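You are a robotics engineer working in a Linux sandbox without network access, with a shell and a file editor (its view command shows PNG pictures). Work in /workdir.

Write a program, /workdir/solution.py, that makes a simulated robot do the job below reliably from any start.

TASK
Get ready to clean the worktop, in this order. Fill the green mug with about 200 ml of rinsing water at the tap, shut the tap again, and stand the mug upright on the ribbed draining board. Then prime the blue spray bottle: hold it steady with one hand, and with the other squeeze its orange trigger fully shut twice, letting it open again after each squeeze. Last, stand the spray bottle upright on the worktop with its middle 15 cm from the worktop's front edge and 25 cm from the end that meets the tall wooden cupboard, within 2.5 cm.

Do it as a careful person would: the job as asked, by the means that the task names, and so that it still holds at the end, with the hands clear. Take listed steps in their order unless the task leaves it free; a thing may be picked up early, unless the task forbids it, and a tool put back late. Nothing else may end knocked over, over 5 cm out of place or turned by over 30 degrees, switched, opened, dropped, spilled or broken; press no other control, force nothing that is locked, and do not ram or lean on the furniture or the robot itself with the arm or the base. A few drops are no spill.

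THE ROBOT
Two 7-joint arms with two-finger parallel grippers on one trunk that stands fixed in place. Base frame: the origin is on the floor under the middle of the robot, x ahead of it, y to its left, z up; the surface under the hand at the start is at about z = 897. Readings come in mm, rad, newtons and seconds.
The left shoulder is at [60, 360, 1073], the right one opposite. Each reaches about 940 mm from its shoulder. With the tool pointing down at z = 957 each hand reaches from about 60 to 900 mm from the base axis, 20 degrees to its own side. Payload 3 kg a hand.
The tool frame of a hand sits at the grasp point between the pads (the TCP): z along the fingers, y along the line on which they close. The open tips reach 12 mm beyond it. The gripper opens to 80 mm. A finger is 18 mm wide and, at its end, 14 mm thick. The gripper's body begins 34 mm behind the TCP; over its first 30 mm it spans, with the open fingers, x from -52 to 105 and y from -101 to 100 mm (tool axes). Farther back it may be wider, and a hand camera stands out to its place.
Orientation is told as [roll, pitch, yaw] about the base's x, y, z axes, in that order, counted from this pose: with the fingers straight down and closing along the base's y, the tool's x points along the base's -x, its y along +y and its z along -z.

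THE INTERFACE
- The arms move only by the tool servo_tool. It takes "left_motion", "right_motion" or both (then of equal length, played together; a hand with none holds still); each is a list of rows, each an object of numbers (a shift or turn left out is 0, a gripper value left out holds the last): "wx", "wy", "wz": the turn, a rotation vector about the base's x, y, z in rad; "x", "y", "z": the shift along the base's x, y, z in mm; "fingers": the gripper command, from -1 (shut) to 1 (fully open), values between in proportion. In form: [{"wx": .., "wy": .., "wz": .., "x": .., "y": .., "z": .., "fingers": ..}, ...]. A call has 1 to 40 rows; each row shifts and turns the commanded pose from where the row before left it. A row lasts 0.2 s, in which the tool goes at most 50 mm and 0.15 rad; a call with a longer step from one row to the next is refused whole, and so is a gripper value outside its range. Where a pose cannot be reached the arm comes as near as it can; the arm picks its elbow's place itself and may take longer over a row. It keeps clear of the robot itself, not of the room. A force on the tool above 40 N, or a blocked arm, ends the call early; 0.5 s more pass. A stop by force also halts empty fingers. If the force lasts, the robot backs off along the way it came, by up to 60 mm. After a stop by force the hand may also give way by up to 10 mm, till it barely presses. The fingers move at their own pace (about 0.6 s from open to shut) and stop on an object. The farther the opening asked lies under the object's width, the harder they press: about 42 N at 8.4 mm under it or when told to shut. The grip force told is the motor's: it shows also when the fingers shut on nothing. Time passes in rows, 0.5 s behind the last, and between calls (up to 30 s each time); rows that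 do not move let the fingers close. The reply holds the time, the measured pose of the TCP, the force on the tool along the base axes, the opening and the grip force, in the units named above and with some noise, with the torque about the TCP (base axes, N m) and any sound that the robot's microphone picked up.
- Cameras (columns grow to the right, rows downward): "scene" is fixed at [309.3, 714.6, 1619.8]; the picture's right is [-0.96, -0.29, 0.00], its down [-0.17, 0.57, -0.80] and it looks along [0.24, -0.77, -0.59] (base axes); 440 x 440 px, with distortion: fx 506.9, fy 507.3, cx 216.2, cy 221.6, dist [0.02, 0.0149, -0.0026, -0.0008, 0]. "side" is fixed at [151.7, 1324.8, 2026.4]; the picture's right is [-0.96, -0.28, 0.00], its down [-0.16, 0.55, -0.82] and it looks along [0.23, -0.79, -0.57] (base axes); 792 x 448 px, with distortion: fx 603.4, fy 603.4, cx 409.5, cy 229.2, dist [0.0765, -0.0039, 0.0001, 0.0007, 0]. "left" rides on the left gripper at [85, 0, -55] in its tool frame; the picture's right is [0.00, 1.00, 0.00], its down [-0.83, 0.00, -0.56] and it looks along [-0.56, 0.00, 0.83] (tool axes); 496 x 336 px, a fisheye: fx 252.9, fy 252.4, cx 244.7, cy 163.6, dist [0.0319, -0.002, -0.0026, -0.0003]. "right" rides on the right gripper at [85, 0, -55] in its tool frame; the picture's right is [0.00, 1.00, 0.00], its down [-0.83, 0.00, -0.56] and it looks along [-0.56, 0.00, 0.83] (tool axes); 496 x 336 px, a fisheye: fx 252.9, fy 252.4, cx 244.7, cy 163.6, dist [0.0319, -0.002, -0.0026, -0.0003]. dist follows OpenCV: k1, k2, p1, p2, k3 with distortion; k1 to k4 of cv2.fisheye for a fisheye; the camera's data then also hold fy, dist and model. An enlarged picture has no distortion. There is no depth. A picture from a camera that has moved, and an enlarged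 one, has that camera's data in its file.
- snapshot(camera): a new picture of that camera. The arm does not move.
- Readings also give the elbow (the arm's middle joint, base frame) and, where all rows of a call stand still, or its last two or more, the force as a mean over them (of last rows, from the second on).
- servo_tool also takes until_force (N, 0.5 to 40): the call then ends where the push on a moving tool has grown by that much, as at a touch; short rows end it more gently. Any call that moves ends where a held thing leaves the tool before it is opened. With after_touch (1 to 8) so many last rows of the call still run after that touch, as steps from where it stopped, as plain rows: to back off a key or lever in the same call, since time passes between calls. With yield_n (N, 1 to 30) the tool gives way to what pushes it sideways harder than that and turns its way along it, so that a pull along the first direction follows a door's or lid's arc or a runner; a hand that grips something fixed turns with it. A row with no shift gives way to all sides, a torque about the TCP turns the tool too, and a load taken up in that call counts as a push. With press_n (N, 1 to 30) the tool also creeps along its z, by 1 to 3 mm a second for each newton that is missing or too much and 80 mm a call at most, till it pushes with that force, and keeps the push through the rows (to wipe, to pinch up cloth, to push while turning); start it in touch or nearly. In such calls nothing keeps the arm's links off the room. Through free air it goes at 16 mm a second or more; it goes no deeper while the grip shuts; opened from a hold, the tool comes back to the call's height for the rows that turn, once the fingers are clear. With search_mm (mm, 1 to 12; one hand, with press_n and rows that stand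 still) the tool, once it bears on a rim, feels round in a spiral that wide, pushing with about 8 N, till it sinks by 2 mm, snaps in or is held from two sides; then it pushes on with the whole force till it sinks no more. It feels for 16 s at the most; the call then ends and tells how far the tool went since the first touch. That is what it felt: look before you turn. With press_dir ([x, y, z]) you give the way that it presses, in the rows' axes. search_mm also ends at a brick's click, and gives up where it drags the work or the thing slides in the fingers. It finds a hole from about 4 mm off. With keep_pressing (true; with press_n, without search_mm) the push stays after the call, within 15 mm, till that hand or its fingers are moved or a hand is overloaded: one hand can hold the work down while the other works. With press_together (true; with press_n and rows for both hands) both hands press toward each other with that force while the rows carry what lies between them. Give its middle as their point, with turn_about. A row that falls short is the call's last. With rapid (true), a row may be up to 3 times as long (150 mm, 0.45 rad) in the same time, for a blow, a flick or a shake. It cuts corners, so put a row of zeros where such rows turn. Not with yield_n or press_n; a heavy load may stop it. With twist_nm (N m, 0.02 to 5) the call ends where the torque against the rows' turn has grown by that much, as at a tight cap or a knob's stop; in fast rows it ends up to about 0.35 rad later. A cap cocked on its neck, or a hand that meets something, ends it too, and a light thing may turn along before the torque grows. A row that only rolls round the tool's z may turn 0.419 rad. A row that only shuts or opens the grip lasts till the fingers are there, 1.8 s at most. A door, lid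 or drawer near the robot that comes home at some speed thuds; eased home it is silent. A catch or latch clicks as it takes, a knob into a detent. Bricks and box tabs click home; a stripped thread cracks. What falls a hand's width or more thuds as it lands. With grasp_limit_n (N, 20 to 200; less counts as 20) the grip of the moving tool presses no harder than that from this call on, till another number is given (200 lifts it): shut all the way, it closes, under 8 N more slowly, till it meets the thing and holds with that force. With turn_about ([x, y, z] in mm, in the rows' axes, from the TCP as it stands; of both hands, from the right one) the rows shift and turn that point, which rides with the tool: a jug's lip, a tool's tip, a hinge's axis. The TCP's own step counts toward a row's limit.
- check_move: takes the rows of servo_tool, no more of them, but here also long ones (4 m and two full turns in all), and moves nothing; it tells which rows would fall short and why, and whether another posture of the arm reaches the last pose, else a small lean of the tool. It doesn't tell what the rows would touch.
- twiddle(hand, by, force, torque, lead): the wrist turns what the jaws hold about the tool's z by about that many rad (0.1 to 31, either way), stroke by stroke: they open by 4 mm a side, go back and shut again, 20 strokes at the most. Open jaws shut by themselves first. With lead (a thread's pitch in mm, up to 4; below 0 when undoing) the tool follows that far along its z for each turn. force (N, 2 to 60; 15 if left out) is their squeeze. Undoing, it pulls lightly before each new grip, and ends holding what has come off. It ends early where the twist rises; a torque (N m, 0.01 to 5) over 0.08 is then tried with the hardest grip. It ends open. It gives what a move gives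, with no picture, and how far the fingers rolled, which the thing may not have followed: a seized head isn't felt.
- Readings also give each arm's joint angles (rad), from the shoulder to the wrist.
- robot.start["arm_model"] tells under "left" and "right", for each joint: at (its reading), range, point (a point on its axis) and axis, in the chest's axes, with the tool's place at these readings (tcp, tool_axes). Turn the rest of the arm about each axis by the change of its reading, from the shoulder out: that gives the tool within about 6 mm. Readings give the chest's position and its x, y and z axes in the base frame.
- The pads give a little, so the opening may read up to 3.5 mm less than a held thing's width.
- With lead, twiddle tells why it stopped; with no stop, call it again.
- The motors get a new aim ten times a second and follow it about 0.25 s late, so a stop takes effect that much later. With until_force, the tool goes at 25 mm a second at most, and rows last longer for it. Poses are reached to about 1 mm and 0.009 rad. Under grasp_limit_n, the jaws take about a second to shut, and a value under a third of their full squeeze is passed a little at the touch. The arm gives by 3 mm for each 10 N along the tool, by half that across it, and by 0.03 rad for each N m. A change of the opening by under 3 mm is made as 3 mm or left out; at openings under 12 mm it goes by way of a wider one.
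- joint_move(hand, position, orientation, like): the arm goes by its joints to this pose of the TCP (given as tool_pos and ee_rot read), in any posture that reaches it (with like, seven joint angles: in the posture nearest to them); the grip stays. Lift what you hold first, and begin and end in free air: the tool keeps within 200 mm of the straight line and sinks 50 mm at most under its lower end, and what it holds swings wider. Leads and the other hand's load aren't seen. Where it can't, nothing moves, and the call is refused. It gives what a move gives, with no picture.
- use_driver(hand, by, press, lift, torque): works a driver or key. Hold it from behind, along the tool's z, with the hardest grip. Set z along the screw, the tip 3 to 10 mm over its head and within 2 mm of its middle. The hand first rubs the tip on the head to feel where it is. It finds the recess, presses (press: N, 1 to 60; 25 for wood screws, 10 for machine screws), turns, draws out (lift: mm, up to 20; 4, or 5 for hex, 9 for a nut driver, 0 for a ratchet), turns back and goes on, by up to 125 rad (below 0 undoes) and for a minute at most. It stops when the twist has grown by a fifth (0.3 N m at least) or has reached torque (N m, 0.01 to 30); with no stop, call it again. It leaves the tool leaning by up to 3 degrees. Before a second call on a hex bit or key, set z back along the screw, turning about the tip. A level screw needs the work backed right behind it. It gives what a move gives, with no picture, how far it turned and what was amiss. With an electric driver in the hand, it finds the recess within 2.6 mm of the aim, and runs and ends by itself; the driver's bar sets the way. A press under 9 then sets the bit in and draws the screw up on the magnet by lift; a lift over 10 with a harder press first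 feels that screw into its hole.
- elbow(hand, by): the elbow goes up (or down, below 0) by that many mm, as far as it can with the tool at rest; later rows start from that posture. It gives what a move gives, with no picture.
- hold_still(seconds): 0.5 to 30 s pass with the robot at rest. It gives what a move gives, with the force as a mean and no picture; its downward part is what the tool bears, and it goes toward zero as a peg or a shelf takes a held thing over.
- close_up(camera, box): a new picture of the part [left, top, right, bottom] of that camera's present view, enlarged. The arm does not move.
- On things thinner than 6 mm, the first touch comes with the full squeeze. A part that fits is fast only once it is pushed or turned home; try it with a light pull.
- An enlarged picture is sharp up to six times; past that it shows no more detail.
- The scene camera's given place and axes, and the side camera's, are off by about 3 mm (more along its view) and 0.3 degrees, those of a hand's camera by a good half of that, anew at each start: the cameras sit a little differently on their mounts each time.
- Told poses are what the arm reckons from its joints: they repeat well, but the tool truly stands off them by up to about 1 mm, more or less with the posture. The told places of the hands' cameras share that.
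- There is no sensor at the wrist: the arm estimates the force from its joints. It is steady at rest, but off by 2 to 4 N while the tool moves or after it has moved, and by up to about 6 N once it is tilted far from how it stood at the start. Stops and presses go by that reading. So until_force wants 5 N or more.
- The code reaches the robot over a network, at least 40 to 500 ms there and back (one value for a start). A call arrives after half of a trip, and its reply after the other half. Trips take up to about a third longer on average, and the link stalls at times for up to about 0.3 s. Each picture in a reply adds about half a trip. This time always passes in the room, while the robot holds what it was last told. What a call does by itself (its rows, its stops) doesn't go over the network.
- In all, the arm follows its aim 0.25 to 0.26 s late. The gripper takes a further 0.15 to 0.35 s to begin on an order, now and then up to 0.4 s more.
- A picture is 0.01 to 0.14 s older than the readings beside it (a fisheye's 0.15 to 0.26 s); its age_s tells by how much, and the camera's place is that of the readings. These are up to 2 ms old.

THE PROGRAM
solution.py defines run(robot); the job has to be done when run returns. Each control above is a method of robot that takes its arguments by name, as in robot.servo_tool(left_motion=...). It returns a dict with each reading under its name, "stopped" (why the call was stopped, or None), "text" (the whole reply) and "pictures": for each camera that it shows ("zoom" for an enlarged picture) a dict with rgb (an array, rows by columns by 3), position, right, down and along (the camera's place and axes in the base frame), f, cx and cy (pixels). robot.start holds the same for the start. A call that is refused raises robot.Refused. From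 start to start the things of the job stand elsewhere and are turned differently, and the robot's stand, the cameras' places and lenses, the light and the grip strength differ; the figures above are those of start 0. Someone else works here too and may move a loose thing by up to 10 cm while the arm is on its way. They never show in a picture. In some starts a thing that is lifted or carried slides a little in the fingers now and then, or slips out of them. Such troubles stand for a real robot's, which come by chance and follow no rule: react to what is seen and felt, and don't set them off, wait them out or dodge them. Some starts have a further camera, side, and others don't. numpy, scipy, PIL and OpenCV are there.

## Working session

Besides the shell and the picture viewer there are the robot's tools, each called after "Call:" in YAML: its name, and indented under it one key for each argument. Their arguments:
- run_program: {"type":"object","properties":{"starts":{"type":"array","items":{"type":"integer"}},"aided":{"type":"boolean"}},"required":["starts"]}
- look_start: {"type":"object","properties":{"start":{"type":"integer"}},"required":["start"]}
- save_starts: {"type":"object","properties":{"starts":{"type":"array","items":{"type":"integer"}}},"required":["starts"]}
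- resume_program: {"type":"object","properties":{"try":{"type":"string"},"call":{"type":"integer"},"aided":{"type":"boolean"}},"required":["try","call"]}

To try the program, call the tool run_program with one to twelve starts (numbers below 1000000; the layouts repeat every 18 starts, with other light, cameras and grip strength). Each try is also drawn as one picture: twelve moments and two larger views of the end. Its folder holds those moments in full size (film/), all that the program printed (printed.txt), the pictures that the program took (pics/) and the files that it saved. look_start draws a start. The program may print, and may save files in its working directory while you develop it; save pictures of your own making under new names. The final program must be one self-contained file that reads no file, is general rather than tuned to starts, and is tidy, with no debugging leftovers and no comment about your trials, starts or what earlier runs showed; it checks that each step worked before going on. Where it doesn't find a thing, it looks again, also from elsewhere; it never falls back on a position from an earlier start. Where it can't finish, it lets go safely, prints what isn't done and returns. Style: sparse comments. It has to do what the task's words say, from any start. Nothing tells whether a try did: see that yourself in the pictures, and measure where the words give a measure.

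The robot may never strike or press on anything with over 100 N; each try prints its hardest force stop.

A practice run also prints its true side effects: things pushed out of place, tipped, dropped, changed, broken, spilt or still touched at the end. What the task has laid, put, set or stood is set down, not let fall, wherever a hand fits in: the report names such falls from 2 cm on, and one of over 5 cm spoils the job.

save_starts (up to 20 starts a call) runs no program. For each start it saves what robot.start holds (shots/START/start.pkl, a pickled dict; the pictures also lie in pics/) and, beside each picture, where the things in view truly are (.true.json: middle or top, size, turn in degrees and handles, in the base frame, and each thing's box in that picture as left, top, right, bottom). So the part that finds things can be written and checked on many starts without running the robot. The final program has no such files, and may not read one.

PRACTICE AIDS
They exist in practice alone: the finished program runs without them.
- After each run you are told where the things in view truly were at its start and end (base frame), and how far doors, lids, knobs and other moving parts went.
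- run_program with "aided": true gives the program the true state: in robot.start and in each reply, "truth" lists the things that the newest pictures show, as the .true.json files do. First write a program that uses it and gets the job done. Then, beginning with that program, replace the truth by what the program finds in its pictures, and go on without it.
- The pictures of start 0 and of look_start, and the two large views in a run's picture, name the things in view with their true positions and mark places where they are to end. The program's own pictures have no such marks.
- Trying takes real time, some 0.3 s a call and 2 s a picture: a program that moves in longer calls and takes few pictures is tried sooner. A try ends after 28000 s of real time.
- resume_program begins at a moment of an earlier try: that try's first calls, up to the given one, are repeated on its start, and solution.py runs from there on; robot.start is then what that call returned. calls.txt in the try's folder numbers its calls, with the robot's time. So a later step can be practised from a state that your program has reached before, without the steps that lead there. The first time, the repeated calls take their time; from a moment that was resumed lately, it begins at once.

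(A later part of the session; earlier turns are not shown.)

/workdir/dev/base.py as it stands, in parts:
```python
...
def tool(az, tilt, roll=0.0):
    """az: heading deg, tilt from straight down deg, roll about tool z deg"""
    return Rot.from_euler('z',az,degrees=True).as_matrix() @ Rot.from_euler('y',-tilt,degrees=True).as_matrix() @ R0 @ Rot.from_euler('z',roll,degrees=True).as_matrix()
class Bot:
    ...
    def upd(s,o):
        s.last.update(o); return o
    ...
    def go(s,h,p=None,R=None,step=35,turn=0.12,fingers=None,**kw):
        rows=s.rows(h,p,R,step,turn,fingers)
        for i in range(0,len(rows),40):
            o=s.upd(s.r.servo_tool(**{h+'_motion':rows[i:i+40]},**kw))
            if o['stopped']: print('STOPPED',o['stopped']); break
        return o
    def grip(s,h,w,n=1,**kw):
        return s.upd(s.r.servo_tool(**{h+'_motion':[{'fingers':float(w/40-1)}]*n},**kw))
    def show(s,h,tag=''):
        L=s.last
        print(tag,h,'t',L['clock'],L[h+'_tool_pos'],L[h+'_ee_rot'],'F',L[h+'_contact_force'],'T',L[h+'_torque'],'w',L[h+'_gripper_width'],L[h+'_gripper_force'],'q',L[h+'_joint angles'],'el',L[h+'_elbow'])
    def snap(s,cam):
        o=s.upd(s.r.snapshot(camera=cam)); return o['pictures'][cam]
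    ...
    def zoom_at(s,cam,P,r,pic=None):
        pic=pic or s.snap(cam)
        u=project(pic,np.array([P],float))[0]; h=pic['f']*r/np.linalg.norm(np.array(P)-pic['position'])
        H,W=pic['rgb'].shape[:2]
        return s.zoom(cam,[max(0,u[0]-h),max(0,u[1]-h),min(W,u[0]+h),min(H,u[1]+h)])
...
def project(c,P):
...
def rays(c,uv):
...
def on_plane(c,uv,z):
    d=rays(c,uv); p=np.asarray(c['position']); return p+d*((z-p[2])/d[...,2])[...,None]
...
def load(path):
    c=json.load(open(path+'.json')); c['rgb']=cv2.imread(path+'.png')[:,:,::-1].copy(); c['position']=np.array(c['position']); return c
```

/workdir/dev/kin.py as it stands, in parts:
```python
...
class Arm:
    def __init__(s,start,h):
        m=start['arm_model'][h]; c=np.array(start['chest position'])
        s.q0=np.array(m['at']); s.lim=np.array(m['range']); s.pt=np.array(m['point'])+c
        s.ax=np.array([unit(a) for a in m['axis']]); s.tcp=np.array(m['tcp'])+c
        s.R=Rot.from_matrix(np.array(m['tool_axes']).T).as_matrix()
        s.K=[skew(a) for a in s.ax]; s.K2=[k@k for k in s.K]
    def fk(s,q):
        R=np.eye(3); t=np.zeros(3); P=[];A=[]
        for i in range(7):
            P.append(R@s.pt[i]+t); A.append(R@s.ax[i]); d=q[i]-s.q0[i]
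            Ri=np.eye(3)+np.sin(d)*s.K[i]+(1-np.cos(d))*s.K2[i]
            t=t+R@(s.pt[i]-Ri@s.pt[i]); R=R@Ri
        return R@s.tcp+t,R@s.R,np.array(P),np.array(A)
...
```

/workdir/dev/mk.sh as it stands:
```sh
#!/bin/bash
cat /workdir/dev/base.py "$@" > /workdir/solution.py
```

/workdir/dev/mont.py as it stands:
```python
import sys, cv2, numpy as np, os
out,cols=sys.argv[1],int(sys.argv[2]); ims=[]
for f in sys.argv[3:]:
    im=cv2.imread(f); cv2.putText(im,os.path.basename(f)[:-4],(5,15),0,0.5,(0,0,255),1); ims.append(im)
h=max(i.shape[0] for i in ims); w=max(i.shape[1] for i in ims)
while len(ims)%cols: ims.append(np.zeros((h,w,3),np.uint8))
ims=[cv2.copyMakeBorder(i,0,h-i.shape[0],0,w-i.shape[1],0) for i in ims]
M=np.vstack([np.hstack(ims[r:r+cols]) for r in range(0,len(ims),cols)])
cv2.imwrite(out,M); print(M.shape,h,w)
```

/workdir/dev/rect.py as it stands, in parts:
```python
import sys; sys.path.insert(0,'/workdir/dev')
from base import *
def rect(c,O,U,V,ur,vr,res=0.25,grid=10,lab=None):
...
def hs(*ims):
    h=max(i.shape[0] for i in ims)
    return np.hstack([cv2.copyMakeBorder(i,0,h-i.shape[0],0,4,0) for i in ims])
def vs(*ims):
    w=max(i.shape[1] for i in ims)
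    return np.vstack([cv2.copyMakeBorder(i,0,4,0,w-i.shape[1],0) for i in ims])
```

View /workdir/view/a.png

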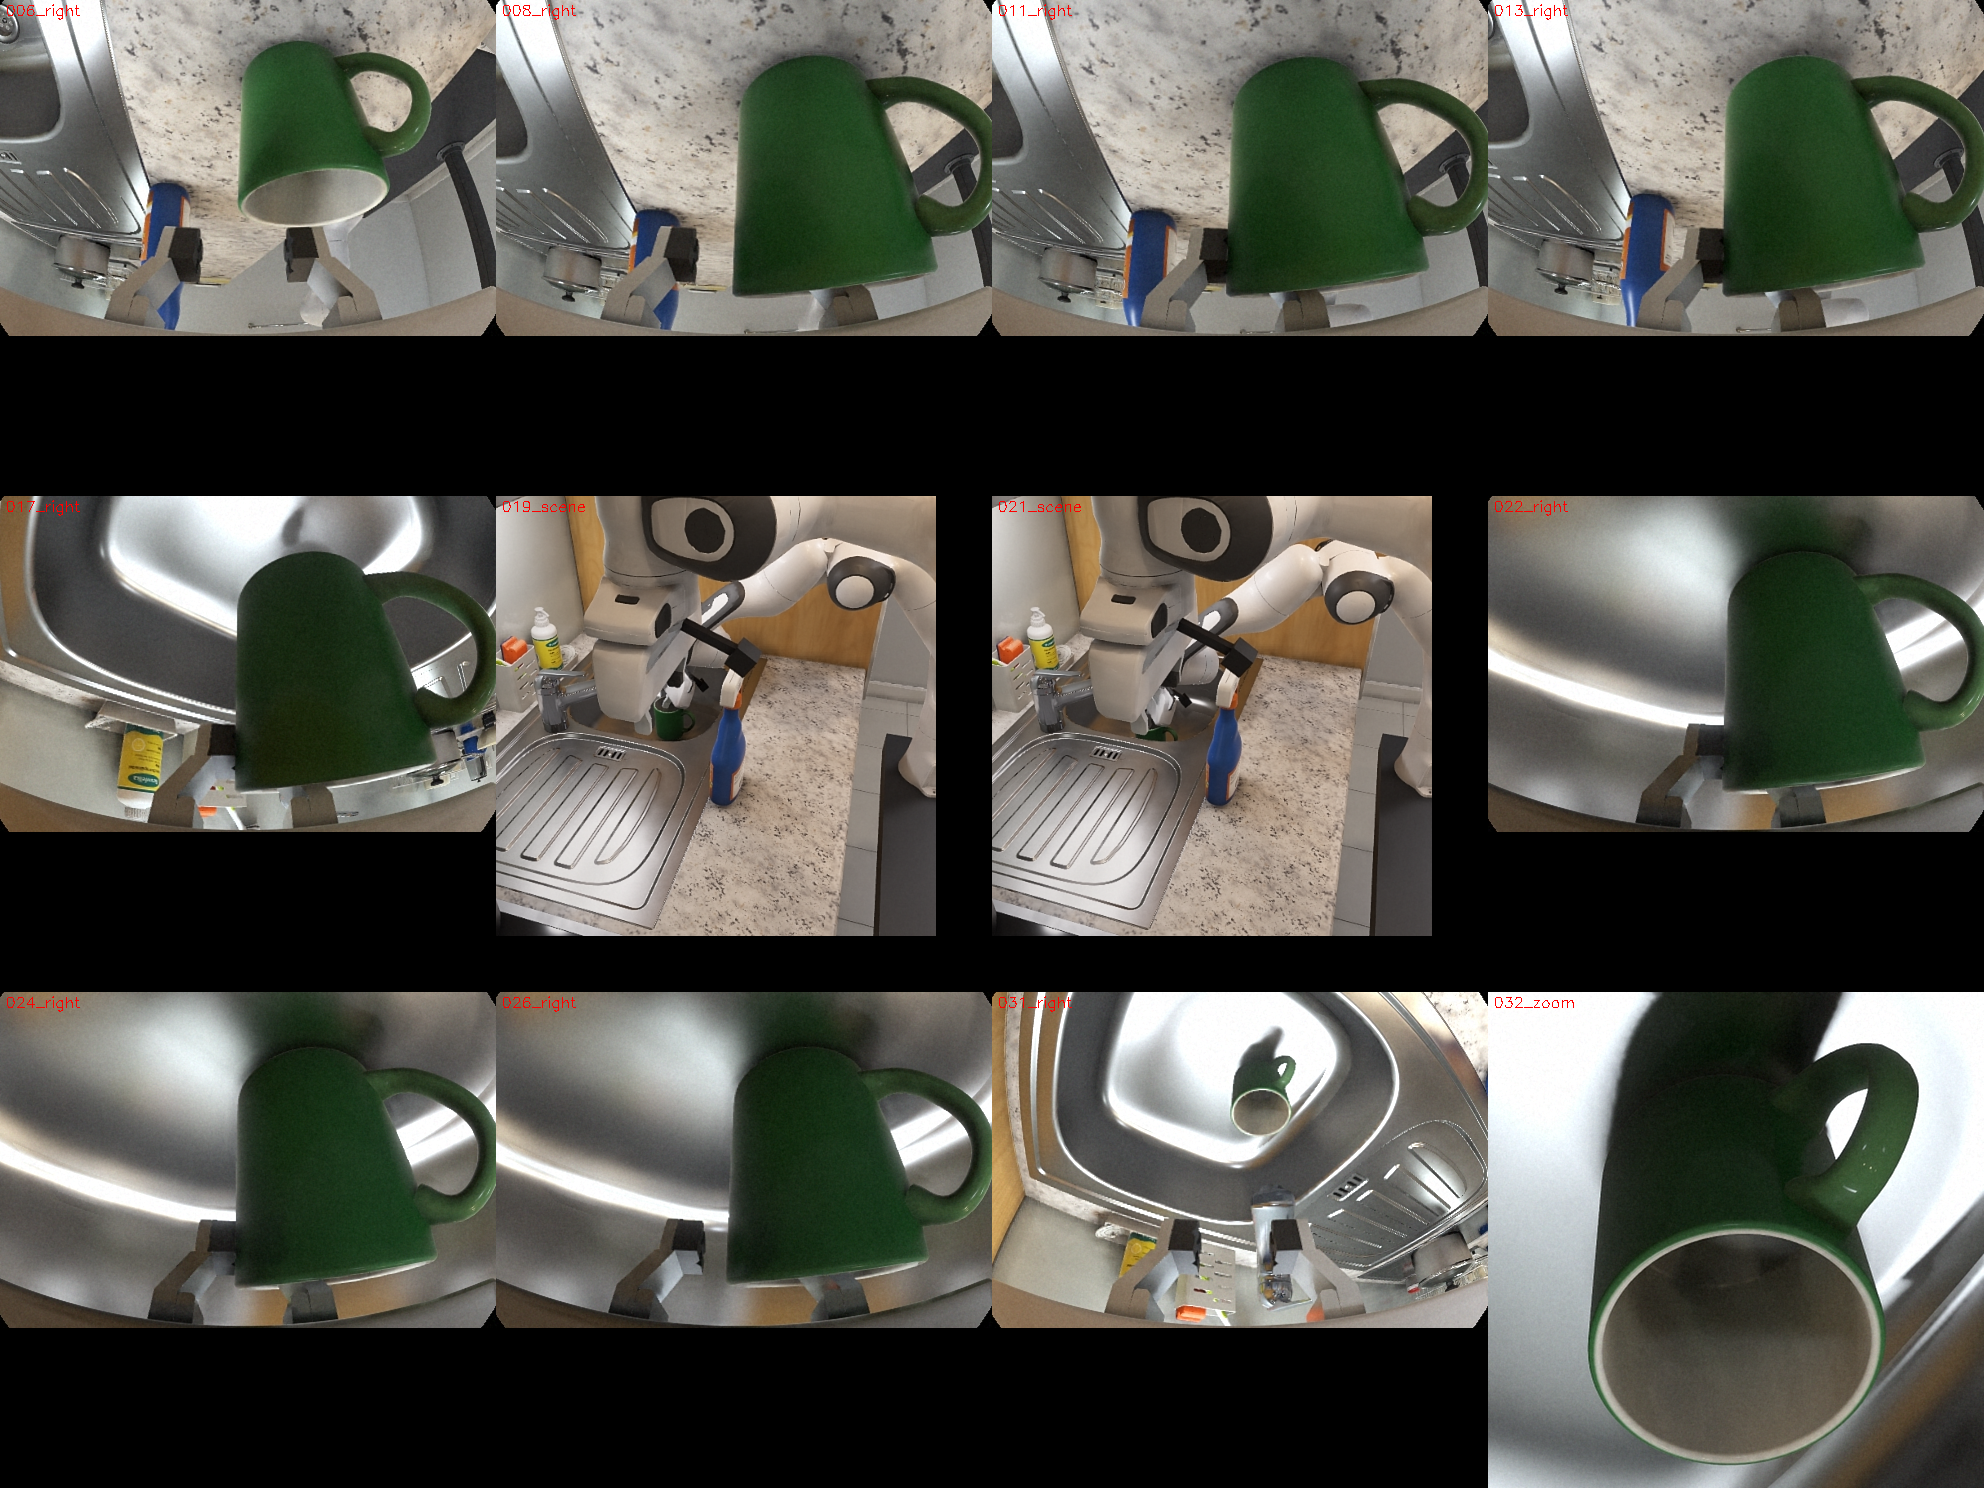

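```bash
cd /workdir; cat >> dev/base.py <<'E'
def T(b,name):
    for t in b.last.get('truth',[]):
        if t['name']==name: return {k:v for k,v in t.items() if k not in('box','size','shut_open','axis','pivot','moves')}
def pinch(C,az,z):
    a=np.radians(az); return np.array([C[0]+36.5*np.sin(a),C[1]-36.5*np.cos(a),z])
import builtins
_log=open('log.txt','w') if __name__!='base' else None
def print(*a,**k):
    if _log: builtins.print(*a,file=_log,flush=True)
    else: builtins.print(*a,**k)
E
cat > dev/e4.py <<'E'
def run(robot):
    b=Bot(robot); h='right'
    piv=np.array([929,-86,1019.]); u=np.array([np.cos(np.radians(5)),np.sin(np.radians(5)),0]); ax=np.cross([0,0,1],u)
    R=tool(5,52); g=piv-u*85+[0,0,27]-R[:,2]*3
    def arc(a):
        M=Rot.from_rotvec(ax*np.radians(a)).as_matrix(); return piv+M@(g-piv),M@R
    def look():
        b.go(h,g-R[:,2]*50,R)
        b.go(h,[760,-230,1130],tool(5,5),fingers=1); pic=b.snap(h); b.zoom_at(h,[748,-225,851],55,pic); print(T(b,'mug'),T(b,'tap lever'))
    b.go(h,[760,-230,1130],tool(5,5),fingers=1);pic=b.snap(h); b.zoom_at(h,[748,-225,851],55,pic)
    for ang,wait in ((8,10),(8,10),(14,5)):
        b.go(h,g-R[:,2]*50,R,fingers=0); b.go(h,g,R,step=10); b.show(h); b.snap(h)
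        b.grip(h,0); b.show(h,'grip')
        o=b.go(h,*arc(ang),step=5); b.show(h,'open'); print(o['text'][-200:])
        b.zoom_at('side',[751,-219,900],120,robot.start['pictures'].get('side') or b.snap('side')); print(T(b,'tap lever'),T(b,'mug'))
        b.upd(robot.servo_tool(right_motion=[{}]*wait))
        o=b.go(h,*arc(-1),step=5); b.show(h,'shut'); print(o['text'][-200:])
        b.snap(h); print(T(b,'tap lever'),T(b,'tap temperature dome'))
        b.grip(h,40)
        look()
E
dev/mk.sh dev/e4.py
```

```text
(no output)
```

Call:
resume_program:
  try: "runs/005_start0"
  call: 28
  aided: true

```text
start 0: the program ran to its end; ended at 82 s after 48 calls; force stops 0; side effects: none; picture: runs/006_start0/film.png
truly, at the start (base frame, mm): mug middle [378.0, -236.0, 947.0], turned -123.0 degrees; draining board top [760.0, 125.0, 892.0], turned -90.0 degrees; spray bottle middle [489.0, 1.0, 1035.0], turned 90.0 degrees; spray bottle trigger middle [486.0, -35.0, 1126.0], turned to -0.0 degrees (shut 0.0, open 20.0); worktop middle [675.0, 599.0, 881.0], turned -90.0 degrees; cooker hood high fan button middle [604.0, 337.0, 1562.0], slid to -0.0 (shut 0.0, open 2.0)
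truly, at the end (base frame, mm): mug middle [729.0, -225.0, 803.0], turned 177.0 degrees; draining board top [760.0, 125.0, 892.0], turned -90.0 degrees; spray bottle middle [479.0, -4.0, 1035.0], turned 57.0 degrees; spray bottle trigger middle [460.0, -35.0, 1125.0], turned to -0.0 degrees (shut 0.0, open 20.0); worktop middle [675.0, 599.0, 881.0], turned -90.0 degrees; tap lever middle [899.0, -89.0, 1043.0], turned to 4.1 degrees (shut 0.0, open 28.0); tap spout middle [881.0, -122.0, 971.0], turned to 45.0 degrees (shut 0.0, open 62.0); tap temperature dome middle [929.0, -86.0, 1018.0], turned to 0.0 degrees (shut -45.0, open 45.0); cooker hood high fan button middle [604.0, 337.0, 1562.0], slid to -0.0 (shut 0.0, open 2.0); cooker hood low fan button middle [604.0, 372.0, 1562.0], slid to -0.0 (shut 0.0, open 2.0); washing-up liquid pump middle [1052.0, -284.0, 1080.0], slid to -0.0 (shut 0.0, open 7.0); pump collar middle [1058.0, -287.0, 990.0], turned -96.0 degrees; cooker hood light button middle [604.0, 422.0, 1562.0], slid to -0.0 (shut 0.0, open 2.0); sponge middle [1070.0, -175.0, 1018.0]; washing-up liquid bottle middle [1058.0, -287.0, 979.0], turned -96.0 degrees; dish brush middle [1061.0, -102.0, 1023.0], turned 70.0 degrees
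truly, parts that move: spray bottle trigger turns from 0 (shut) to 20 (open) degrees: -0 at the start, -0 to -0 on the way, -0 at the end; cooker hood high fan button slides from 0 (shut) to 2 (open) mm: -0 at the start, -0 to -0 on the way, -0 at the end; cooker hood low fan button slides from 0 (shut) to 2 (open) mm: -0 at the start, -0 to -0 on the way, -0 at the end; cooker hood light button slides from 0 (shut) to 2 (open) mm: -0 at the start, -0 to -0 on the way, -0 at the end; front ring knob turns from 0 (shut) to 270 (open) degrees: 0 at the start, 0 to 0 on the way, 0 at the end; tap spout turns from 0 (shut) to 62 (open) degrees: 45 at the start, 45 to 45 on the way, 45 at the end; tap lever turns from 0 (shut) to 28 (open) degrees: -0 at the start, -0 to 16.8 on the way, 4.1 at the end; tap temperature dome turns from -45 (shut) to 45 (open) degrees: 0 at the start, -0.3 to 0.6 on the way, 0 at the end
```

```bash
cd /workdir; ls runs/006_start0 runs/006_start0/pics | tr '\n' ' '; grep -vE "^(right|chest|ht_|left|[a-z_ ']*: \[|[0-9.,\] -]*$)" runs/006_start0/log.txt | cut -c1-230; python3 dev/mont.py view/a.png 4 $(ls runs/006_start0/pics/*zoom.png); cat runs/006_start0/calls.txt | tail -49 | tr '\n' ';'
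```

```text
runs/006_start0: calls.txt film film.png log.txt pics printed.txt solution.py  runs/006_start0/pics: 034_zoom.json 034_zoom.png 036_right.json 036_right.png 037_zoom.json 037_zoom.png 041_right.json 041_right.png 044_side.json 044_side.png 045_zoom.json 045_zoom.png 049_right.json 049_right.png 054_right.json 054_right.png 055_zoom.json 055_zoom.png 058_right.json 058_right.png 062_side.json 062_side.png 063_zoom.json 063_zoom.png 067_right.json 067_right.png 072_right.json 072_right.png 073_zoom.json 073_zoom.png 076_right.json 076_right.png 080_side.json 080_side.png 081_zoom.json 081_zoom.png 085_right.json 085_right.png 089_right.json 089_right.png 090_zoom.json 090_zoom.png  right t 39.2 [841.8, -94.1, 1047.9] [-0.009, -0.911, 0.098] F [-0.2, -0.5, 0.8] T [-0.23, 0.31, 0.08] w 39.9 0.0 q [0.806, 0.731, -0.565, 1.569, 0.279, 0.063, 0.171] el [273.9, -201.0, 1261.0]
grip right t 40.6 [842.0, -93.5, 1048.0] [-0.007, -0.911, 0.098] F [0.2, -0.9, 1.5] T [-0.34, 0.27, 0.13] w 19.1 42.5 q [0.808, 0.733, -0.565, 1.567, 0.279, 0.063, 0.173] el [274.0, -199.9, 1261.2]
open right t 41.8 [846.1, -92.8, 1058.2] [-0.002, -0.763, 0.087] F [-2.7, 1.8, -2.8] T [-0.35, 0.08, 0.17] w 19.1 41.9 q [0.77, 0.717, -0.545, 1.463, 0.267, 0.314, 0.166] el [276.8, -208.9, 1264.9]
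{'name': 'tap lever', 'centre': [900.0, -88.0, 1045.0], 'handles': [[855.0, -92.0, 1056.0]], 'now': 6.9} {'name': 'mug', 'centre': [729.0, -225.0, 803.0], 'yaw': 177.0, 'tilt': 0, 'foot_top_z': [756.0, 851.0], 'handles': [[676.0, 
shut right t 45.8 [842.6, -94.4, 1048.8] [0.005, -0.934, 0.089] F [-1.1, 0.2, 0.7] T [-0.15, -0.06, 0.43] w 19.1 42.0 q [0.799, 0.733, -0.555, 1.576, 0.276, 0.028, 0.175] el [275.1, -202.1, 1260.9]
{'name': 'tap lever', 'centre': [897.0, -89.0, 1041.0], 'handles': [[852.0, -93.0, 1048.0]], 'now': 0.9} {'name': 'tap temperature dome', 'centre': [929.0, -86.0, 1018.0], 'handles': [[929.0, -86.0, 1015.0]], 'now': 0.5}
{'name': 'mug', 'centre': [729.0, -225.0, 803.0], 'yaw': 177.0, 'tilt': 0, 'foot_top_z': [756.0, 851.0], 'handles': [[676.0, -222.0, 811.0]]} {'name': 'tap lever', 'centre': [897.0, -89.0, 1041.0], 'handles': [[852.0, -93.0, 1048.
 right t 54.4 [842.4, -93.7, 1047.2] [-0.002, -0.904, 0.089] F [0.4, 0.8, -0.3] T [-0.18, 0.1, 0.03] w 39.9 0.0 q [0.812, 0.737, -0.571, 1.562, 0.29, 0.075, 0.169] el [274.1, -198.9, 1259.8]
grip right t 55.7 [842.2, -93.3, 1047.3] [-0.002, -0.904, 0.089] F [0.8, 1.1, -0.5] T [-0.42, 0.2, 0.17] w 19.1 42.3 q [0.81, 0.737, -0.569, 1.562, 0.291, 0.073, 0.169] el [274.0, -199.8, 1260.0]
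open right t 56.9 [846.6, -93.0, 1057.8] [0.002, -0.764, 0.085] F [1.0, 0.1, -4.4] T [-0.31, 0.19, 0.03] w 19.1 41.9 q [0.77, 0.717, -0.545, 1.464, 0.278, 0.309, 0.155] el [277.1, -208.9, 1265.0]
{'name': 'tap lever', 'centre': [900.0, -88.0, 1045.0], 'handles': [[856.0, -92.0, 1057.0]], 'now': 7.7} {'name': 'mug', 'centre': [729.0, -225.0, 803.0], 'yaw': 177.0, 'tilt': 0, 'foot_top_z': [756.0, 851.0], 'handles': [[676.0, 
shut right t 61.0 [843.3, -93.9, 1049.6] [0.011, -0.932, 0.08] F [5.6, 0.3, -1.2] T [-0.21, -0.08, 0.47] w 19.1 42.1 q [0.803, 0.737, -0.56, 1.571, 0.288, 0.035, 0.173] el [275.0, -201.2, 1259.9]
{'name': 'tap lever', 'centre': [898.0, -89.0, 1042.0], 'handles': [[853.0, -93.0, 1051.0]], 'now': 2.5} {'name': 'tap temperature dome', 'centre': [929.0, -86.0, 1018.0], 'handles': [[929.0, -86.0, 1015.0]], 'now': 0.3}
{'name': 'mug', 'centre': [729.0, -225.0, 803.0], 'yaw': 177.0, 'tilt': 0, 'foot_top_z': [756.0, 851.0], 'handles': [[676.0, -222.0, 811.0]]} {'name': 'tap lever', 'centre': [898.0, -89.0, 1042.0], 'handles': [[853.0, -93.0, 1051.
 right t 70.5 [842.1, -94.7, 1047.0] [0.002, -0.907, 0.086] F [0.8, -0.6, 0.2] T [-0.21, 0.01, 0.21] w 39.9 0.0 q [0.805, 0.733, -0.564, 1.567, 0.274, 0.066, 0.182] el [274.1, -200.9, 1261.1]
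grip right t 71.8 [842.0, -94.4, 1046.7] [0.002, -0.907, 0.086] F [0.9, -0.8, 0.1] T [-0.12, 0.2, 0.24] w 19.1 42.0 q [0.805, 0.733, -0.564, 1.569, 0.274, 0.066, 0.182] el [274.1, -200.9, 1261.1]
open right t 73.4 [851.5, -92.9, 1067.1] [-0.004, -0.658, 0.089] F [-4.4, -1.2, -3.3] T [-0.29, 0.11, 0.06] w 18.9 41.6 q [0.719, 0.731, -0.515, 1.346, 0.262, 0.506, 0.154] el [286.1, -216.0, 1260.0]
{'name': 'tap lever', 'centre': [905.0, -88.0, 1049.0], 'handles': [[863.0, -92.0, 1069.0]], 'now': 16.8} {'name': 'mug', 'centre': [729.0, -225.0, 803.0], 'yaw': 177.0, 'tilt': 0, 'foot_top_z': [756.0, 851.0], 'handles': [[676.0,
shut right t 76.9 [843.0, -93.3, 1048.7] [0.004, -0.934, 0.086] F [2.5, 0.2, 1.2] T [-0.16, 0.12, 0.22] w 18.9 42.3 q [0.805, 0.737, -0.564, 1.574, 0.264, 0.031, 0.195] el [275.0, -200.0, 1260.0]
5.0, -200.0, 1260.0]
{'name': 'tap lever', 'centre': [899.0, -89.0, 1043.0], 'handles': [[854.0, -93.0, 1053.0]], 'now': 4.2} {'name': 'tap temperature dome', 'centre': [929.0, -86.0, 1018.0], 'handles': [[929.0, -86.0, 1015.0]], 'now': 0.0}
{'name': 'mug', 'centre': [729.0, -225.0, 803.0], 'yaw': 177.0, 'tilt': 0, 'foot_top_z': [756.0, 851.0], 'handles': [[676.0, -222.0, 811.0]]} {'name': 'tap lever', 'centre': [899.0, -89.0, 1043.0], 'handles': [[854.0, -93.0, 1053.
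(992, 3168, 3) 496 792
28 33.2 s close_up;29 35.1 s servo_tool;30 35.2 s snapshot;31 35.4 s close_up;32 37.4 s servo_tool;33 39.2 s servo_tool;34 39.3 s snapshot;35 40.6 s servo_tool;36 41.8 s servo_tool;37 41.9 s snapshot;38 42.0 s close_up;39 44.6 s servo_tool;40 45.8 s servo_tool;41 45.9 s snapshot;42 47.2 s servo_tool;43 48.1 s servo_tool;44 50.3 s servo_tool;45 50.4 s snapshot;46 50.5 s close_up;47 52.6 s servo_tool;48 54.4 s servo_tool;49 54.4 s snapshot;50 55.7 s servo_tool;51 56.9 s servo_tool;52 57.0 s snapshot;53 57.1 s close_up;54 59.8 s servo_tool;55 61.0 s servo_tool;56 61.0 s snapshot;57 63.1 s servo_tool;58 64.1 s servo_tool;59 66.2 s servo_tool;60 66.3 s snapshot;61 66.5 s close_up;62 68.7 s servo_tool;63 70.5 s servo_tool;64 70.6 s snapshot;65 71.8 s servo_tool;66 73.4 s servo_tool;67 73.5 s snapshot;68 73.7 s close_up;69 75.3 s servo_tool;70 76.9 s servo_tool;71 77.1 s snapshot;72 78.3 s servo_tool;73 79.4 s servo_tool;74 81.5 s servo_tool;75 81.7 s snapshot;76 81.8 s close_up;
```

View /workdir/view/a.png

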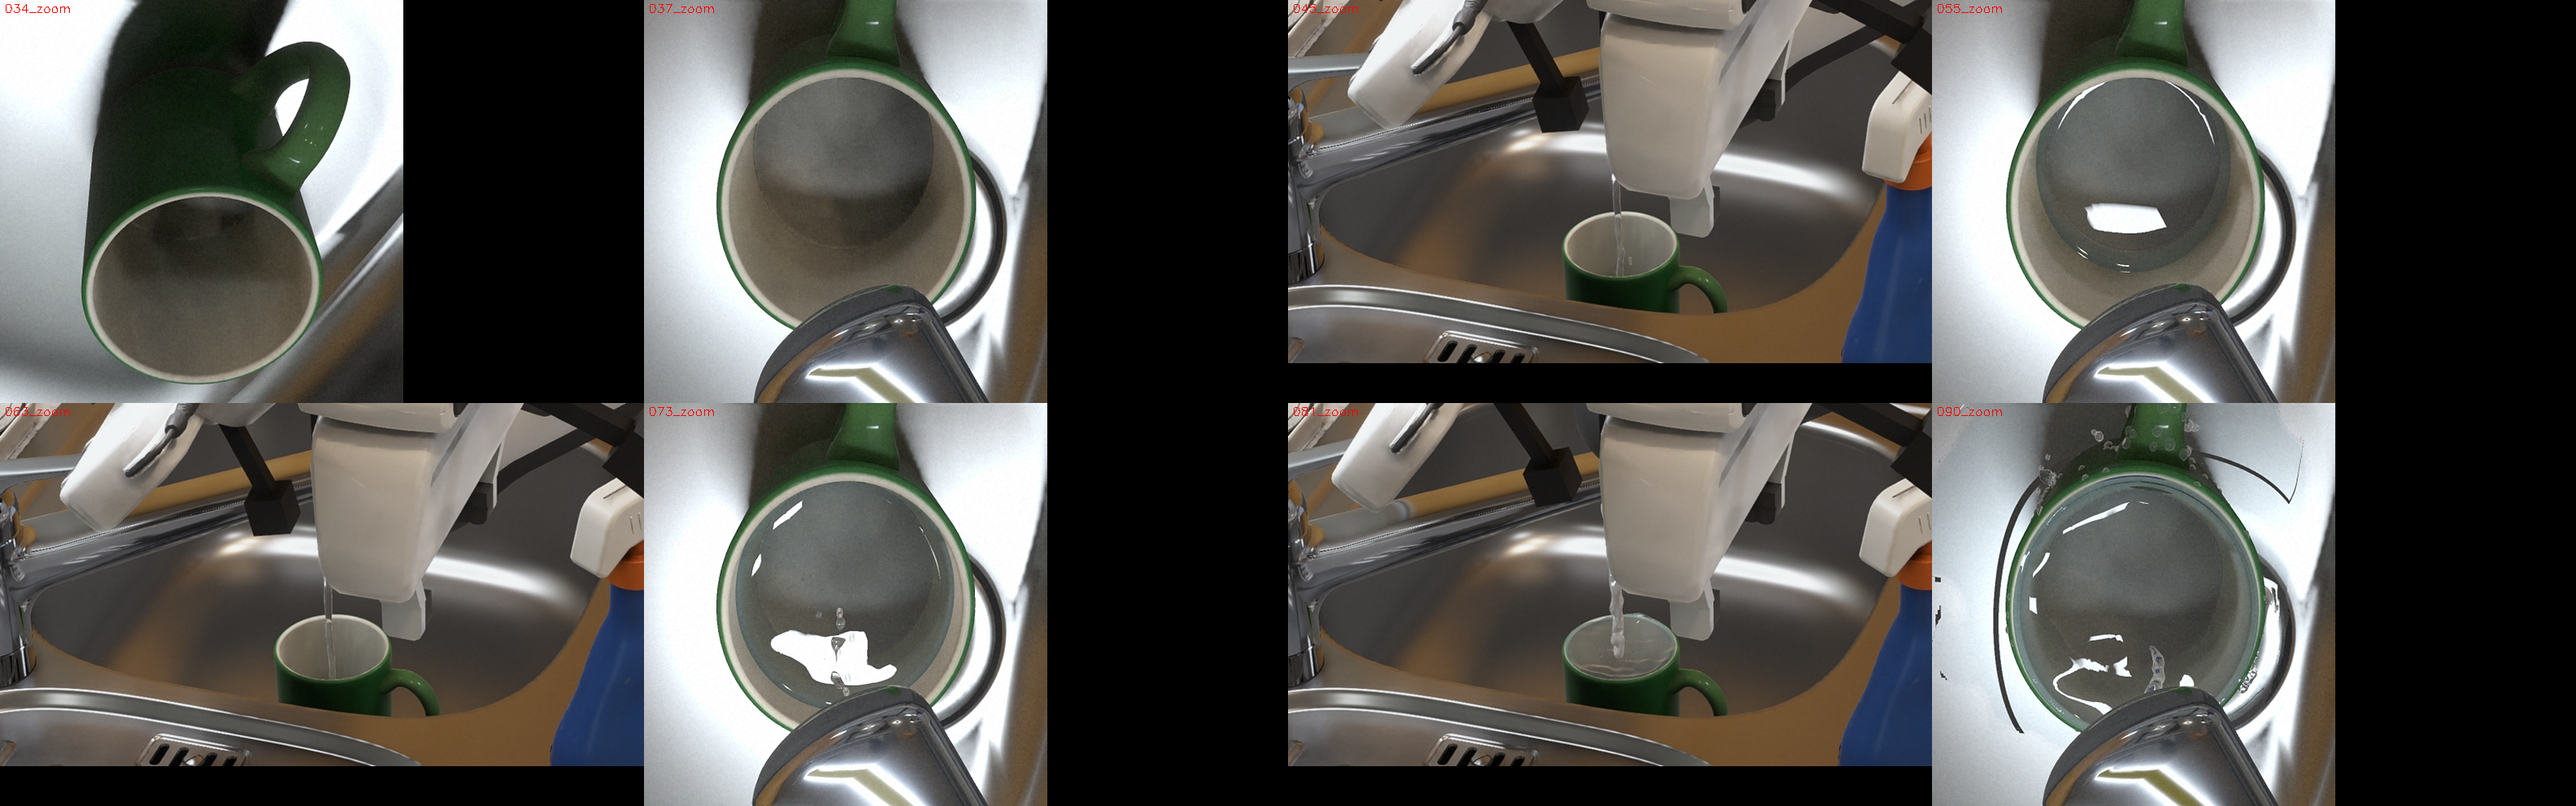

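```bash
cd /workdir; cat > /tmp/a.py <<'E'
import sys,glob; sys.path.insert(0,'/workdir/dev')
from rect import *
exec(open('dev/kin.py').read())
from scipy.optimize import least_squares
from scipy.ndimage import map_coordinates as mc
np.set_printoptions(precision=2,suppress=True,linewidth=200)
s=pickle.load(open('shots/0/start.pkl','rb')); A=Arm(s,'right')
p,R,P,Ax=A.fk(np.array([0.806, 0.731, -0.565, 1.569, 0.279, 0.063, 0.171]))
for t,sd,r in ((0,70,60),(50,90,36),(90,88,34),(130,80,36),(180,50,52)):
    c=P[4]-t*Ax[4]+sd*Ax[5]; print(c,np.linalg.norm(c-[486,-53,1159])-r)
ims=[]
for n in ('037','055','073'):
    c=load(f'runs/006_start0/pics/{n}_zoom'); ph=np.radians(np.arange(0,360,1.0)); E=np.stack([np.cos(ph),np.sin(ph),0*ph],-1)
    C=np.array([748,-225,851.])
    for it in range(3):
        rr=np.arange(30,44,0.1); uv=project(c,C+rr[:,None,None]*E)
        g=mc(c['rgb'][...,0].astype(float),[uv[...,1],uv[...,0]],order=1)
        d=g[2:]-g[:-2]; r=rr[1:-1][d.argmin(0)]; ok=(np.abs(np.degrees(ph)-200)<120)
        f=least_squares(lambda x:(x[0]*E[:,0]+x[1]*E[:,1]+x[2]-r)[ok],[0,0,37],loss='cauchy',f_scale=0.2).x; C[:2]+=f[:2]
    print(C,f,c['position'])
    zz=np.arange(5,-100,-0.4); uv=project(c,C+35*E[None]+zz[:,None,None]*[0,0,1]).astype(np.float32)
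    im=cv2.remap(c['rgb'][:,:,::-1],uv[...,0],uv[...,1],cv2.INTER_LINEAR); im=np.roll(im,180,1)
    im=np.clip(im*1.6,0,255).astype(np.uint8)
    for z in range(0,-100,-10): y=int((5-z)/0.4); cv2.line(im,(170,y),(176,y),(0,0,255)); cv2.putText(im,str(z),(0,y+4),0,0.35,(0,0,255))
    ims.append(vs(im,rect(c,C,[0,-1,0],[1,0,0],(-45,45),(-45,45),0.25)))
cv2.imwrite('view/a.png',hs(*ims))
E
python3 /tmp/a.py
```

```text
[ 614.03  -61.11 1097.56] 82.23762456352978
[ 569.03  -45.88 1122.92] 54.80767653183288
[ 536.52  -51.18 1145.7 ] 18.269654831716764
[ 505.17  -62.3  1169.31] -12.330632307539204
[ 469.86  -95.63 1201.59] 10.385879940055112
[ 746.63 -225.3   851.  ] [-0.01 -0.01 38.11] [ 670.7 -237.3 1176.5]
[ 746.69 -225.51  851.  ] [ 0.01  0.   38.23] [ 670.8 -236.8 1177.8]
[ 746.48 -225.56  851.  ] [ 0.01  0.   38.14] [ 670.6 -237.3 1177.8]
```

View /workdir/view/a.png

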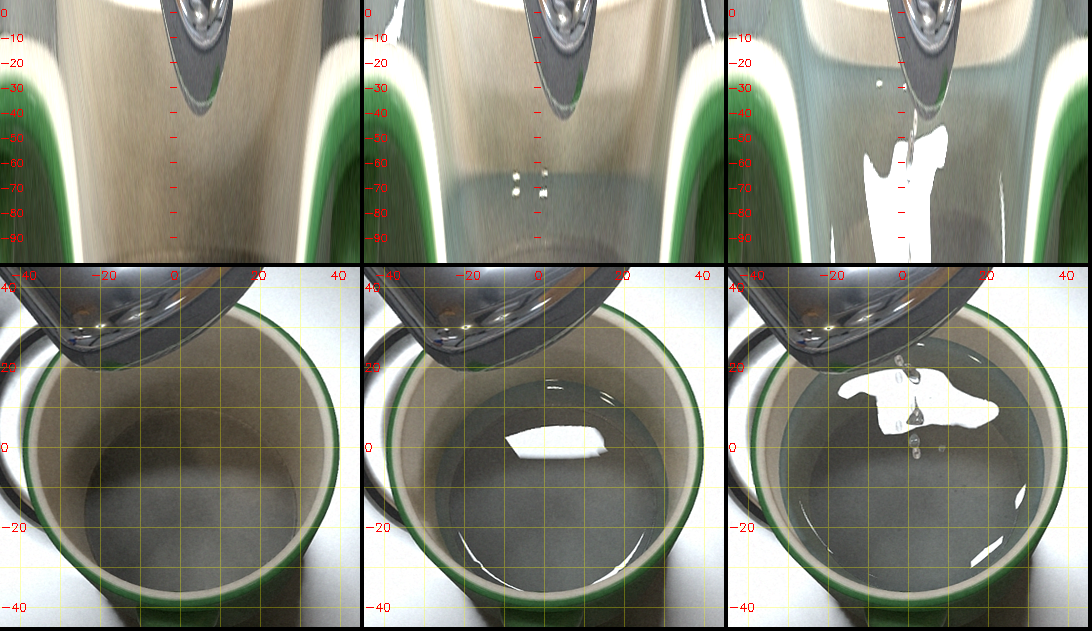

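```bash
cd /workdir; cat > /tmp/a.py <<'E'
import sys,glob; sys.path.insert(0,'/workdir/dev')
from rect import *
np.set_printoptions(precision=1,suppress=True,linewidth=200)
c=pickle.load(open('shots/0/start.pkl','rb'))['pictures']['side']
def on_x(c,uv,x):
    d=rays(c,np.array(uv,float)); p=c['position']; return p+d*((x-p[0])/d[...,0])[...,None]
print('hood front',on_x(c,[(340,66),(343,122),(199,198),(214,260)],603))
z=on_x(c,[(340,66)],603)[0,2]
print('hood top/cabinet',on_plane(c,np.array([(272,57),(88,168)],float),z))
c2=pickle.load(open('shots/15/start.pkl','rb'))['pictures']['scene']
print('cab bottom',on_x(c2,[(28,125),(190,40)],780))
ims=[]
for n,nn in (('040','039'),('044','043')):
    c=load(f'runs/003_start0/pics/{n}_zoom'); print(c['position'])
    for z in (995,904): ims.append(rect(c,[388.3,-220.1,z],[0,-1,0],[1,0,0],(-50,50),(-50,50),0.25))
cv2.imwrite('view/a.png',hs(*ims))
E
python3 /tmp/a.py
```

```text
hood front [[ 603.   267.9 1620.3]
 [ 603.   272.6 1506.2]
 [ 603.   758.  1611.8]
 [ 603.   757.  1510. ]]
hood top/cabinet [[ 750.2  260.8 1620.3]
 [ 777.5  744.  1620.3]]
cab bottom [[ 780.   269.7 1484.2]
 [ 780.  -300.6 1472.7]]
[ 334.8 -300.1 1304.1]
[ 215.3 -299.6 1304.3]
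```

View /workdir/view/a.png

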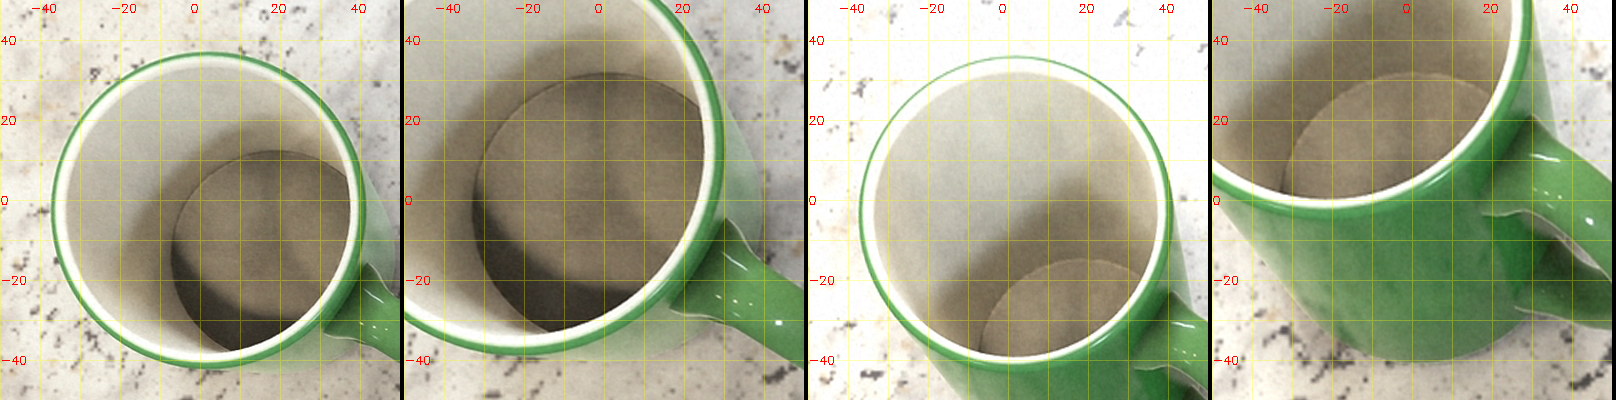

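```bash
cd /workdir; cat > dev/ktruth.py <<'E'
import json,glob
def truth(i):
    T={}
    for f in glob.glob(f'/workdir/shots/{i}/pics/*.true.json'):
        for t in json.load(open(f))['things']: T[t['name']]=t
    d=T['draining board']['top']; T['origin']=(d[0]-510,d[1]-675)
    return T
E
cat > /tmp/a.py <<'E'
import sys,glob; sys.path.insert(0,'/workdir/dev')
from rect import *
from ktruth import truth
acc=[]
for i in range(18):
    c=pickle.load(open(f'shots/{i}/start.pkl','rb'))['pictures']['right']; o=truth(i)['origin']
    acc.append(rect(c,[o[0],o[1],900],[0,-1,0],[1,0,0],(-700,40),(200,800),0.7,0))
M=np.median(acc,0).astype(np.uint8)
g=M.astype(float).mean(2)
def prof(p,a0,sg):
    d=np.abs(np.gradient(p)); return [(round(a0+sg*k*0.7,1),round(np.gradient(p)[k],1)) for k in range(1,len(d)-1) if d[k]>=d[k-1] and d[k]>d[k+1] and d[k]>1.5]
for v in (150,260,380,600): k=int((700-v)/0.7); print('v',v,prof(g[:,k-10:k+10].mean(1),800,-1))
for u in (290,400,500,600): k=int((800-u)/0.7); print('u',u,prof(g[k-10:k+10].mean(0),700,-1))
t=np.linspace(0,2*np.pi,120)
for n,col in ((4.0,(0,0,255)),):
    u=499+182*np.sign(np.cos(t))*np.abs(np.cos(t))**(2/n); v=258.5+183*np.sign(np.sin(t))*np.abs(np.sin(t))**(2/n)
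    for a,b in zip(u,v): cv2.circle(M,(int(round((700-b)/0.7)),int(round((800-a)/0.7))),1,col,-1)
cv2.imwrite('view/a.png',M)
E
python3 /tmp/a.py | sed 's/np.float64//g; s/[()]//g'
```

```text
v 150 [774.1, 2.0, 769.9, -4.8, 765.7, -9.1, 762.9, -8.2, 758.0, -2.0, 743.3, 4.4, 740.5, 7.7, 737.7, 8.6, 729.3, -8.6, 727.2, -8.9, 699.9, 3.7, 695.0, 13.3, 688.0, -6.9, 685.2, -10.9, 683.1, -10.7, 569.0, 1.9, 566.2, 2.2, 564.1, 3.1, 561.3, 5.4, 558.5, 7.4, 552.2, 6.9, 544.5, 3.2, 541.0, 2.5, 531.9, -3.6, 529.1, -3.1, 524.9, -2.5, 522.8, -2.0, 520.0, -2.0, 517.9, -2.8, 515.8, -2.2, 511.6, -1.9, 429.7, 1.5, 362.5, -1.9, 360.4, -2.4, 355.5, -2.5, 354.1, -2.6, 349.9, -3.2, 347.8, -2.7, 346.4, -2.6, 344.3, -2.1, 338.0, -8.5, 331.7, 7.1, 328.2, -6.0, 298.1, -11.0, 294.6, 8.1, 291.8, -2.6, 268.7, 5.5, 265.9, 12.3, 258.2, 1.7, 249.8, -2.3, 247.0, -2.3, 244.2, -3.1, 242.1, 2.5, 237.2, -2.7, 224.6, -2.9, 212.7, 1.8, 211.3, -1.6]
v 260 [797.2, -3.8, 772.7, 6.1, 766.4, 3.1, 762.9, -7.0, 757.3, -2.2, 746.1, 2.9, 739.8, 18.1, 728.6, -13.7, 725.8, -15.9, 723.0, -8.1, 719.5, -1.8, 711.1, 1.8, 703.4, 16.4, 697.8, -7.3, 695.7, -14.2, 692.9, -14.5, 687.3, -4.5, 573.9, 2.3, 564.8, 14.5, 559.9, 3.8, 557.8, 3.3, 555.0, 5.6, 541.0, -2.2, 536.1, -3.4, 530.5, -4.0, 528.4, -4.5, 526.3, -4.2, 521.4, -3.1, 515.1, -1.8, 423.4, 1.8, 421.3, 2.1, 351.3, -4.1, 345.7, -3.7, 342.2, -4.7, 339.4, -3.9, 337.3, -4.5, 331.0, -6.2, 328.2, -8.8, 325.4, 26.9, 321.2, -11.4, 318.4, -2.1, 314.9, -1.9, 305.8, -1.6, 303.7, 3.0, 301.6, 5.1, 298.1, -20.2, 294.6, 27.4, 291.8, -8.1, 275.7, -1.6, 272.9, 3.2, 270.8, 3.5, 266.6, 10.9, 264.5, 5.3, 261.0, 1.9, 245.6, -2.5, 242.1, -2.0, 238.6, 1.9, 229.5, -1.6, 222.5, -4.5, 220.4, -1.6, 217.6, -2.2, 210.6, -9.2, 205.0, -2.1]
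v 380 [779.7, 3.2, 776.9, 3.8, 774.1, 2.6, 770.6, -2.9, 765.0, -12.0, 760.1, -4.7, 748.9, 2.3, 739.8, 15.4, 735.6, 4.8, 730.0, -9.3, 726.5, -14.5, 695.0, 3.6, 691.5, 7.6, 689.4, 6.9, 679.6, -9.5, 676.8, -7.9, 643.9, 2.4, 641.1, 2.9, 637.6, 3.2, 634.8, 3.1, 630.6, 2.4, 628.5, 2.2, 627.1, 2.0, 594.9, -2.6, 591.4, -3.9, 588.6, -3.6, 585.1, -3.5, 583.0, -3.3, 576.0, -2.6, 569.0, -1.6, 339.4, 16.3, 334.5, -2.5, 332.4, -5.5, 331.0, -5.5, 328.2, -2.0, 324.7, -1.7, 321.2, -1.8, 302.3, 2.8, 299.5, -6.2, 297.4, -8.0, 295.3, 8.8, 291.8, -5.3, 270.1, 9.3, 264.5, 2.4, 259.6, 4.2, 224.6, -1.7, 218.3, -2.1, 205.7, -3.2]
v 600 [795.1, 1.6, 777.6, 1.6, 762.9, -4.9, 757.3, -3.5, 750.3, 1.6, 741.9, 2.0, 739.1, 2.3, 734.2, 4.0, 730.0, -5.0, 726.5, -5.4, 701.3, 3.0, 698.5, 1.8, 694.3, 1.9, 687.3, -2.3, 683.8, -4.6, 660.7, -3.3, 627.8, 4.7, 625.7, 2.7, 622.9, -3.6, 620.8, -5.7, 597.7, -1.6, 564.1, 9.6, 559.2, -9.1, 535.4, -1.6, 503.2, 5.8, 501.1, 6.0, 496.2, -6.3, 494.8, -6.2, 440.9, 4.4, 438.1, 4.6, 431.8, -5.9, 380.7, 5.6, 377.9, 6.7, 375.1, -3.6, 370.9, -6.6, 329.6, -5.1, 325.4, 5.9, 300.9, -3.7, 298.1, -1.9, 295.3, 4.4, 292.5, 2.1, 267.3, 8.3, 258.9, -3.4, 243.5, -2.0, 221.1, 1.8, 217.6, 2.0, 215.5, -1.6, 207.1, -5.8]
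u 290 [20.3, 9.4, 4.9, 1.5, -0.7, -1.9, -3.5, -1.8]
u 400 [525.0, 1.8, 520.1, 6.3, 515.2, 1.8, 509.6, -8.4, 471.1, 2.8, 449.4, 2.8, 442.4, 10.3, 435.4, -22.1, 363.3, 3.1, 360.5, 3.1, 357.0, 3.1, 355.6, -2.3, 354.2, 2.0, 351.4, 4.3, 348.6, 3.9, 341.6, 13.4, 338.8, 13.3, 334.6, -1.8, 331.1, -3.4, 324.8, 3.9, 319.2, 2.2, 311.5, -1.7, 196.7, -1.6, 195.3, -1.6, 193.2, -1.8, 168.0, 1.9, 158.9, 2.2, 135.1, -1.8, 132.3, -2.6, 129.5, -6.1, 126.0, -14.2, 123.9, -9.9, 91.7, 1.5, 84.0, 17.0, 79.8, -9.8, 77.7, -10.4, 49.0, 22.3, 45.5, -14.0, 43.4, 7.3, 42.0, 6.7, 39.2, -18.3, 34.3, -2.4, 23.1, 2.1, 20.3, 7.4, 16.1, 1.9, 2.1, -2.4, -2.8, -3.4]
u 500 [547.4, 2.9, 542.5, 8.8, 537.6, -2.5, 533.4, -18.5, 528.5, -3.6, 517.3, 6.2, 512.4, 5.3, 510.3, 3.1, 505.4, -8.9, 501.2, -2.9, 495.6, 1.9, 484.4, 3.7, 482.3, -2.5, 463.4, 2.6, 458.5, 2.4, 451.5, 8.6, 448.7, 8.8, 446.6, 7.2, 445.2, -25.0, 438.9, -3.3, 366.1, 1.9, 364.7, 1.9, 362.6, 1.8, 358.4, 3.3, 355.6, 2.7, 352.1, 2.1, 345.1, 4.4, 343.0, 4.0, 337.4, 3.3, 128.1, -2.8, 126.0, -4.4, 123.2, -5.8, 80.5, 2.9, 76.3, 11.8, 74.2, 7.9, 71.4, -9.1, 70.0, -8.4, 67.2, -1.9, 65.1, -3.4, 47.6, 8.6, 44.8, -1.8, 43.4, 5.1, 39.9, -11.7, 20.3, 7.2, -0.7, -2.0]
u 600 [468.3, 2.6, 441.7, -2.2, 436.8, -4.3, 415.1, 1.9, 405.3, 2.6, 402.5, 2.4, 399.7, 2.1, 390.6, 3.5, 387.8, 2.6, 384.3, 2.2, 378.7, 1.6, 364.0, -2.4, 361.9, -2.5, 354.9, -7.4, 81.2, 8.3, 74.9, -3.9, 70.7, -2.1, 68.6, -2.0, 49.7, 2.5, 39.9, -2.8, 35.7, -1.5, 20.3, 7.9, 11.9, 1.5, -0.7, -3.1, -7.0, -1.8]
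```

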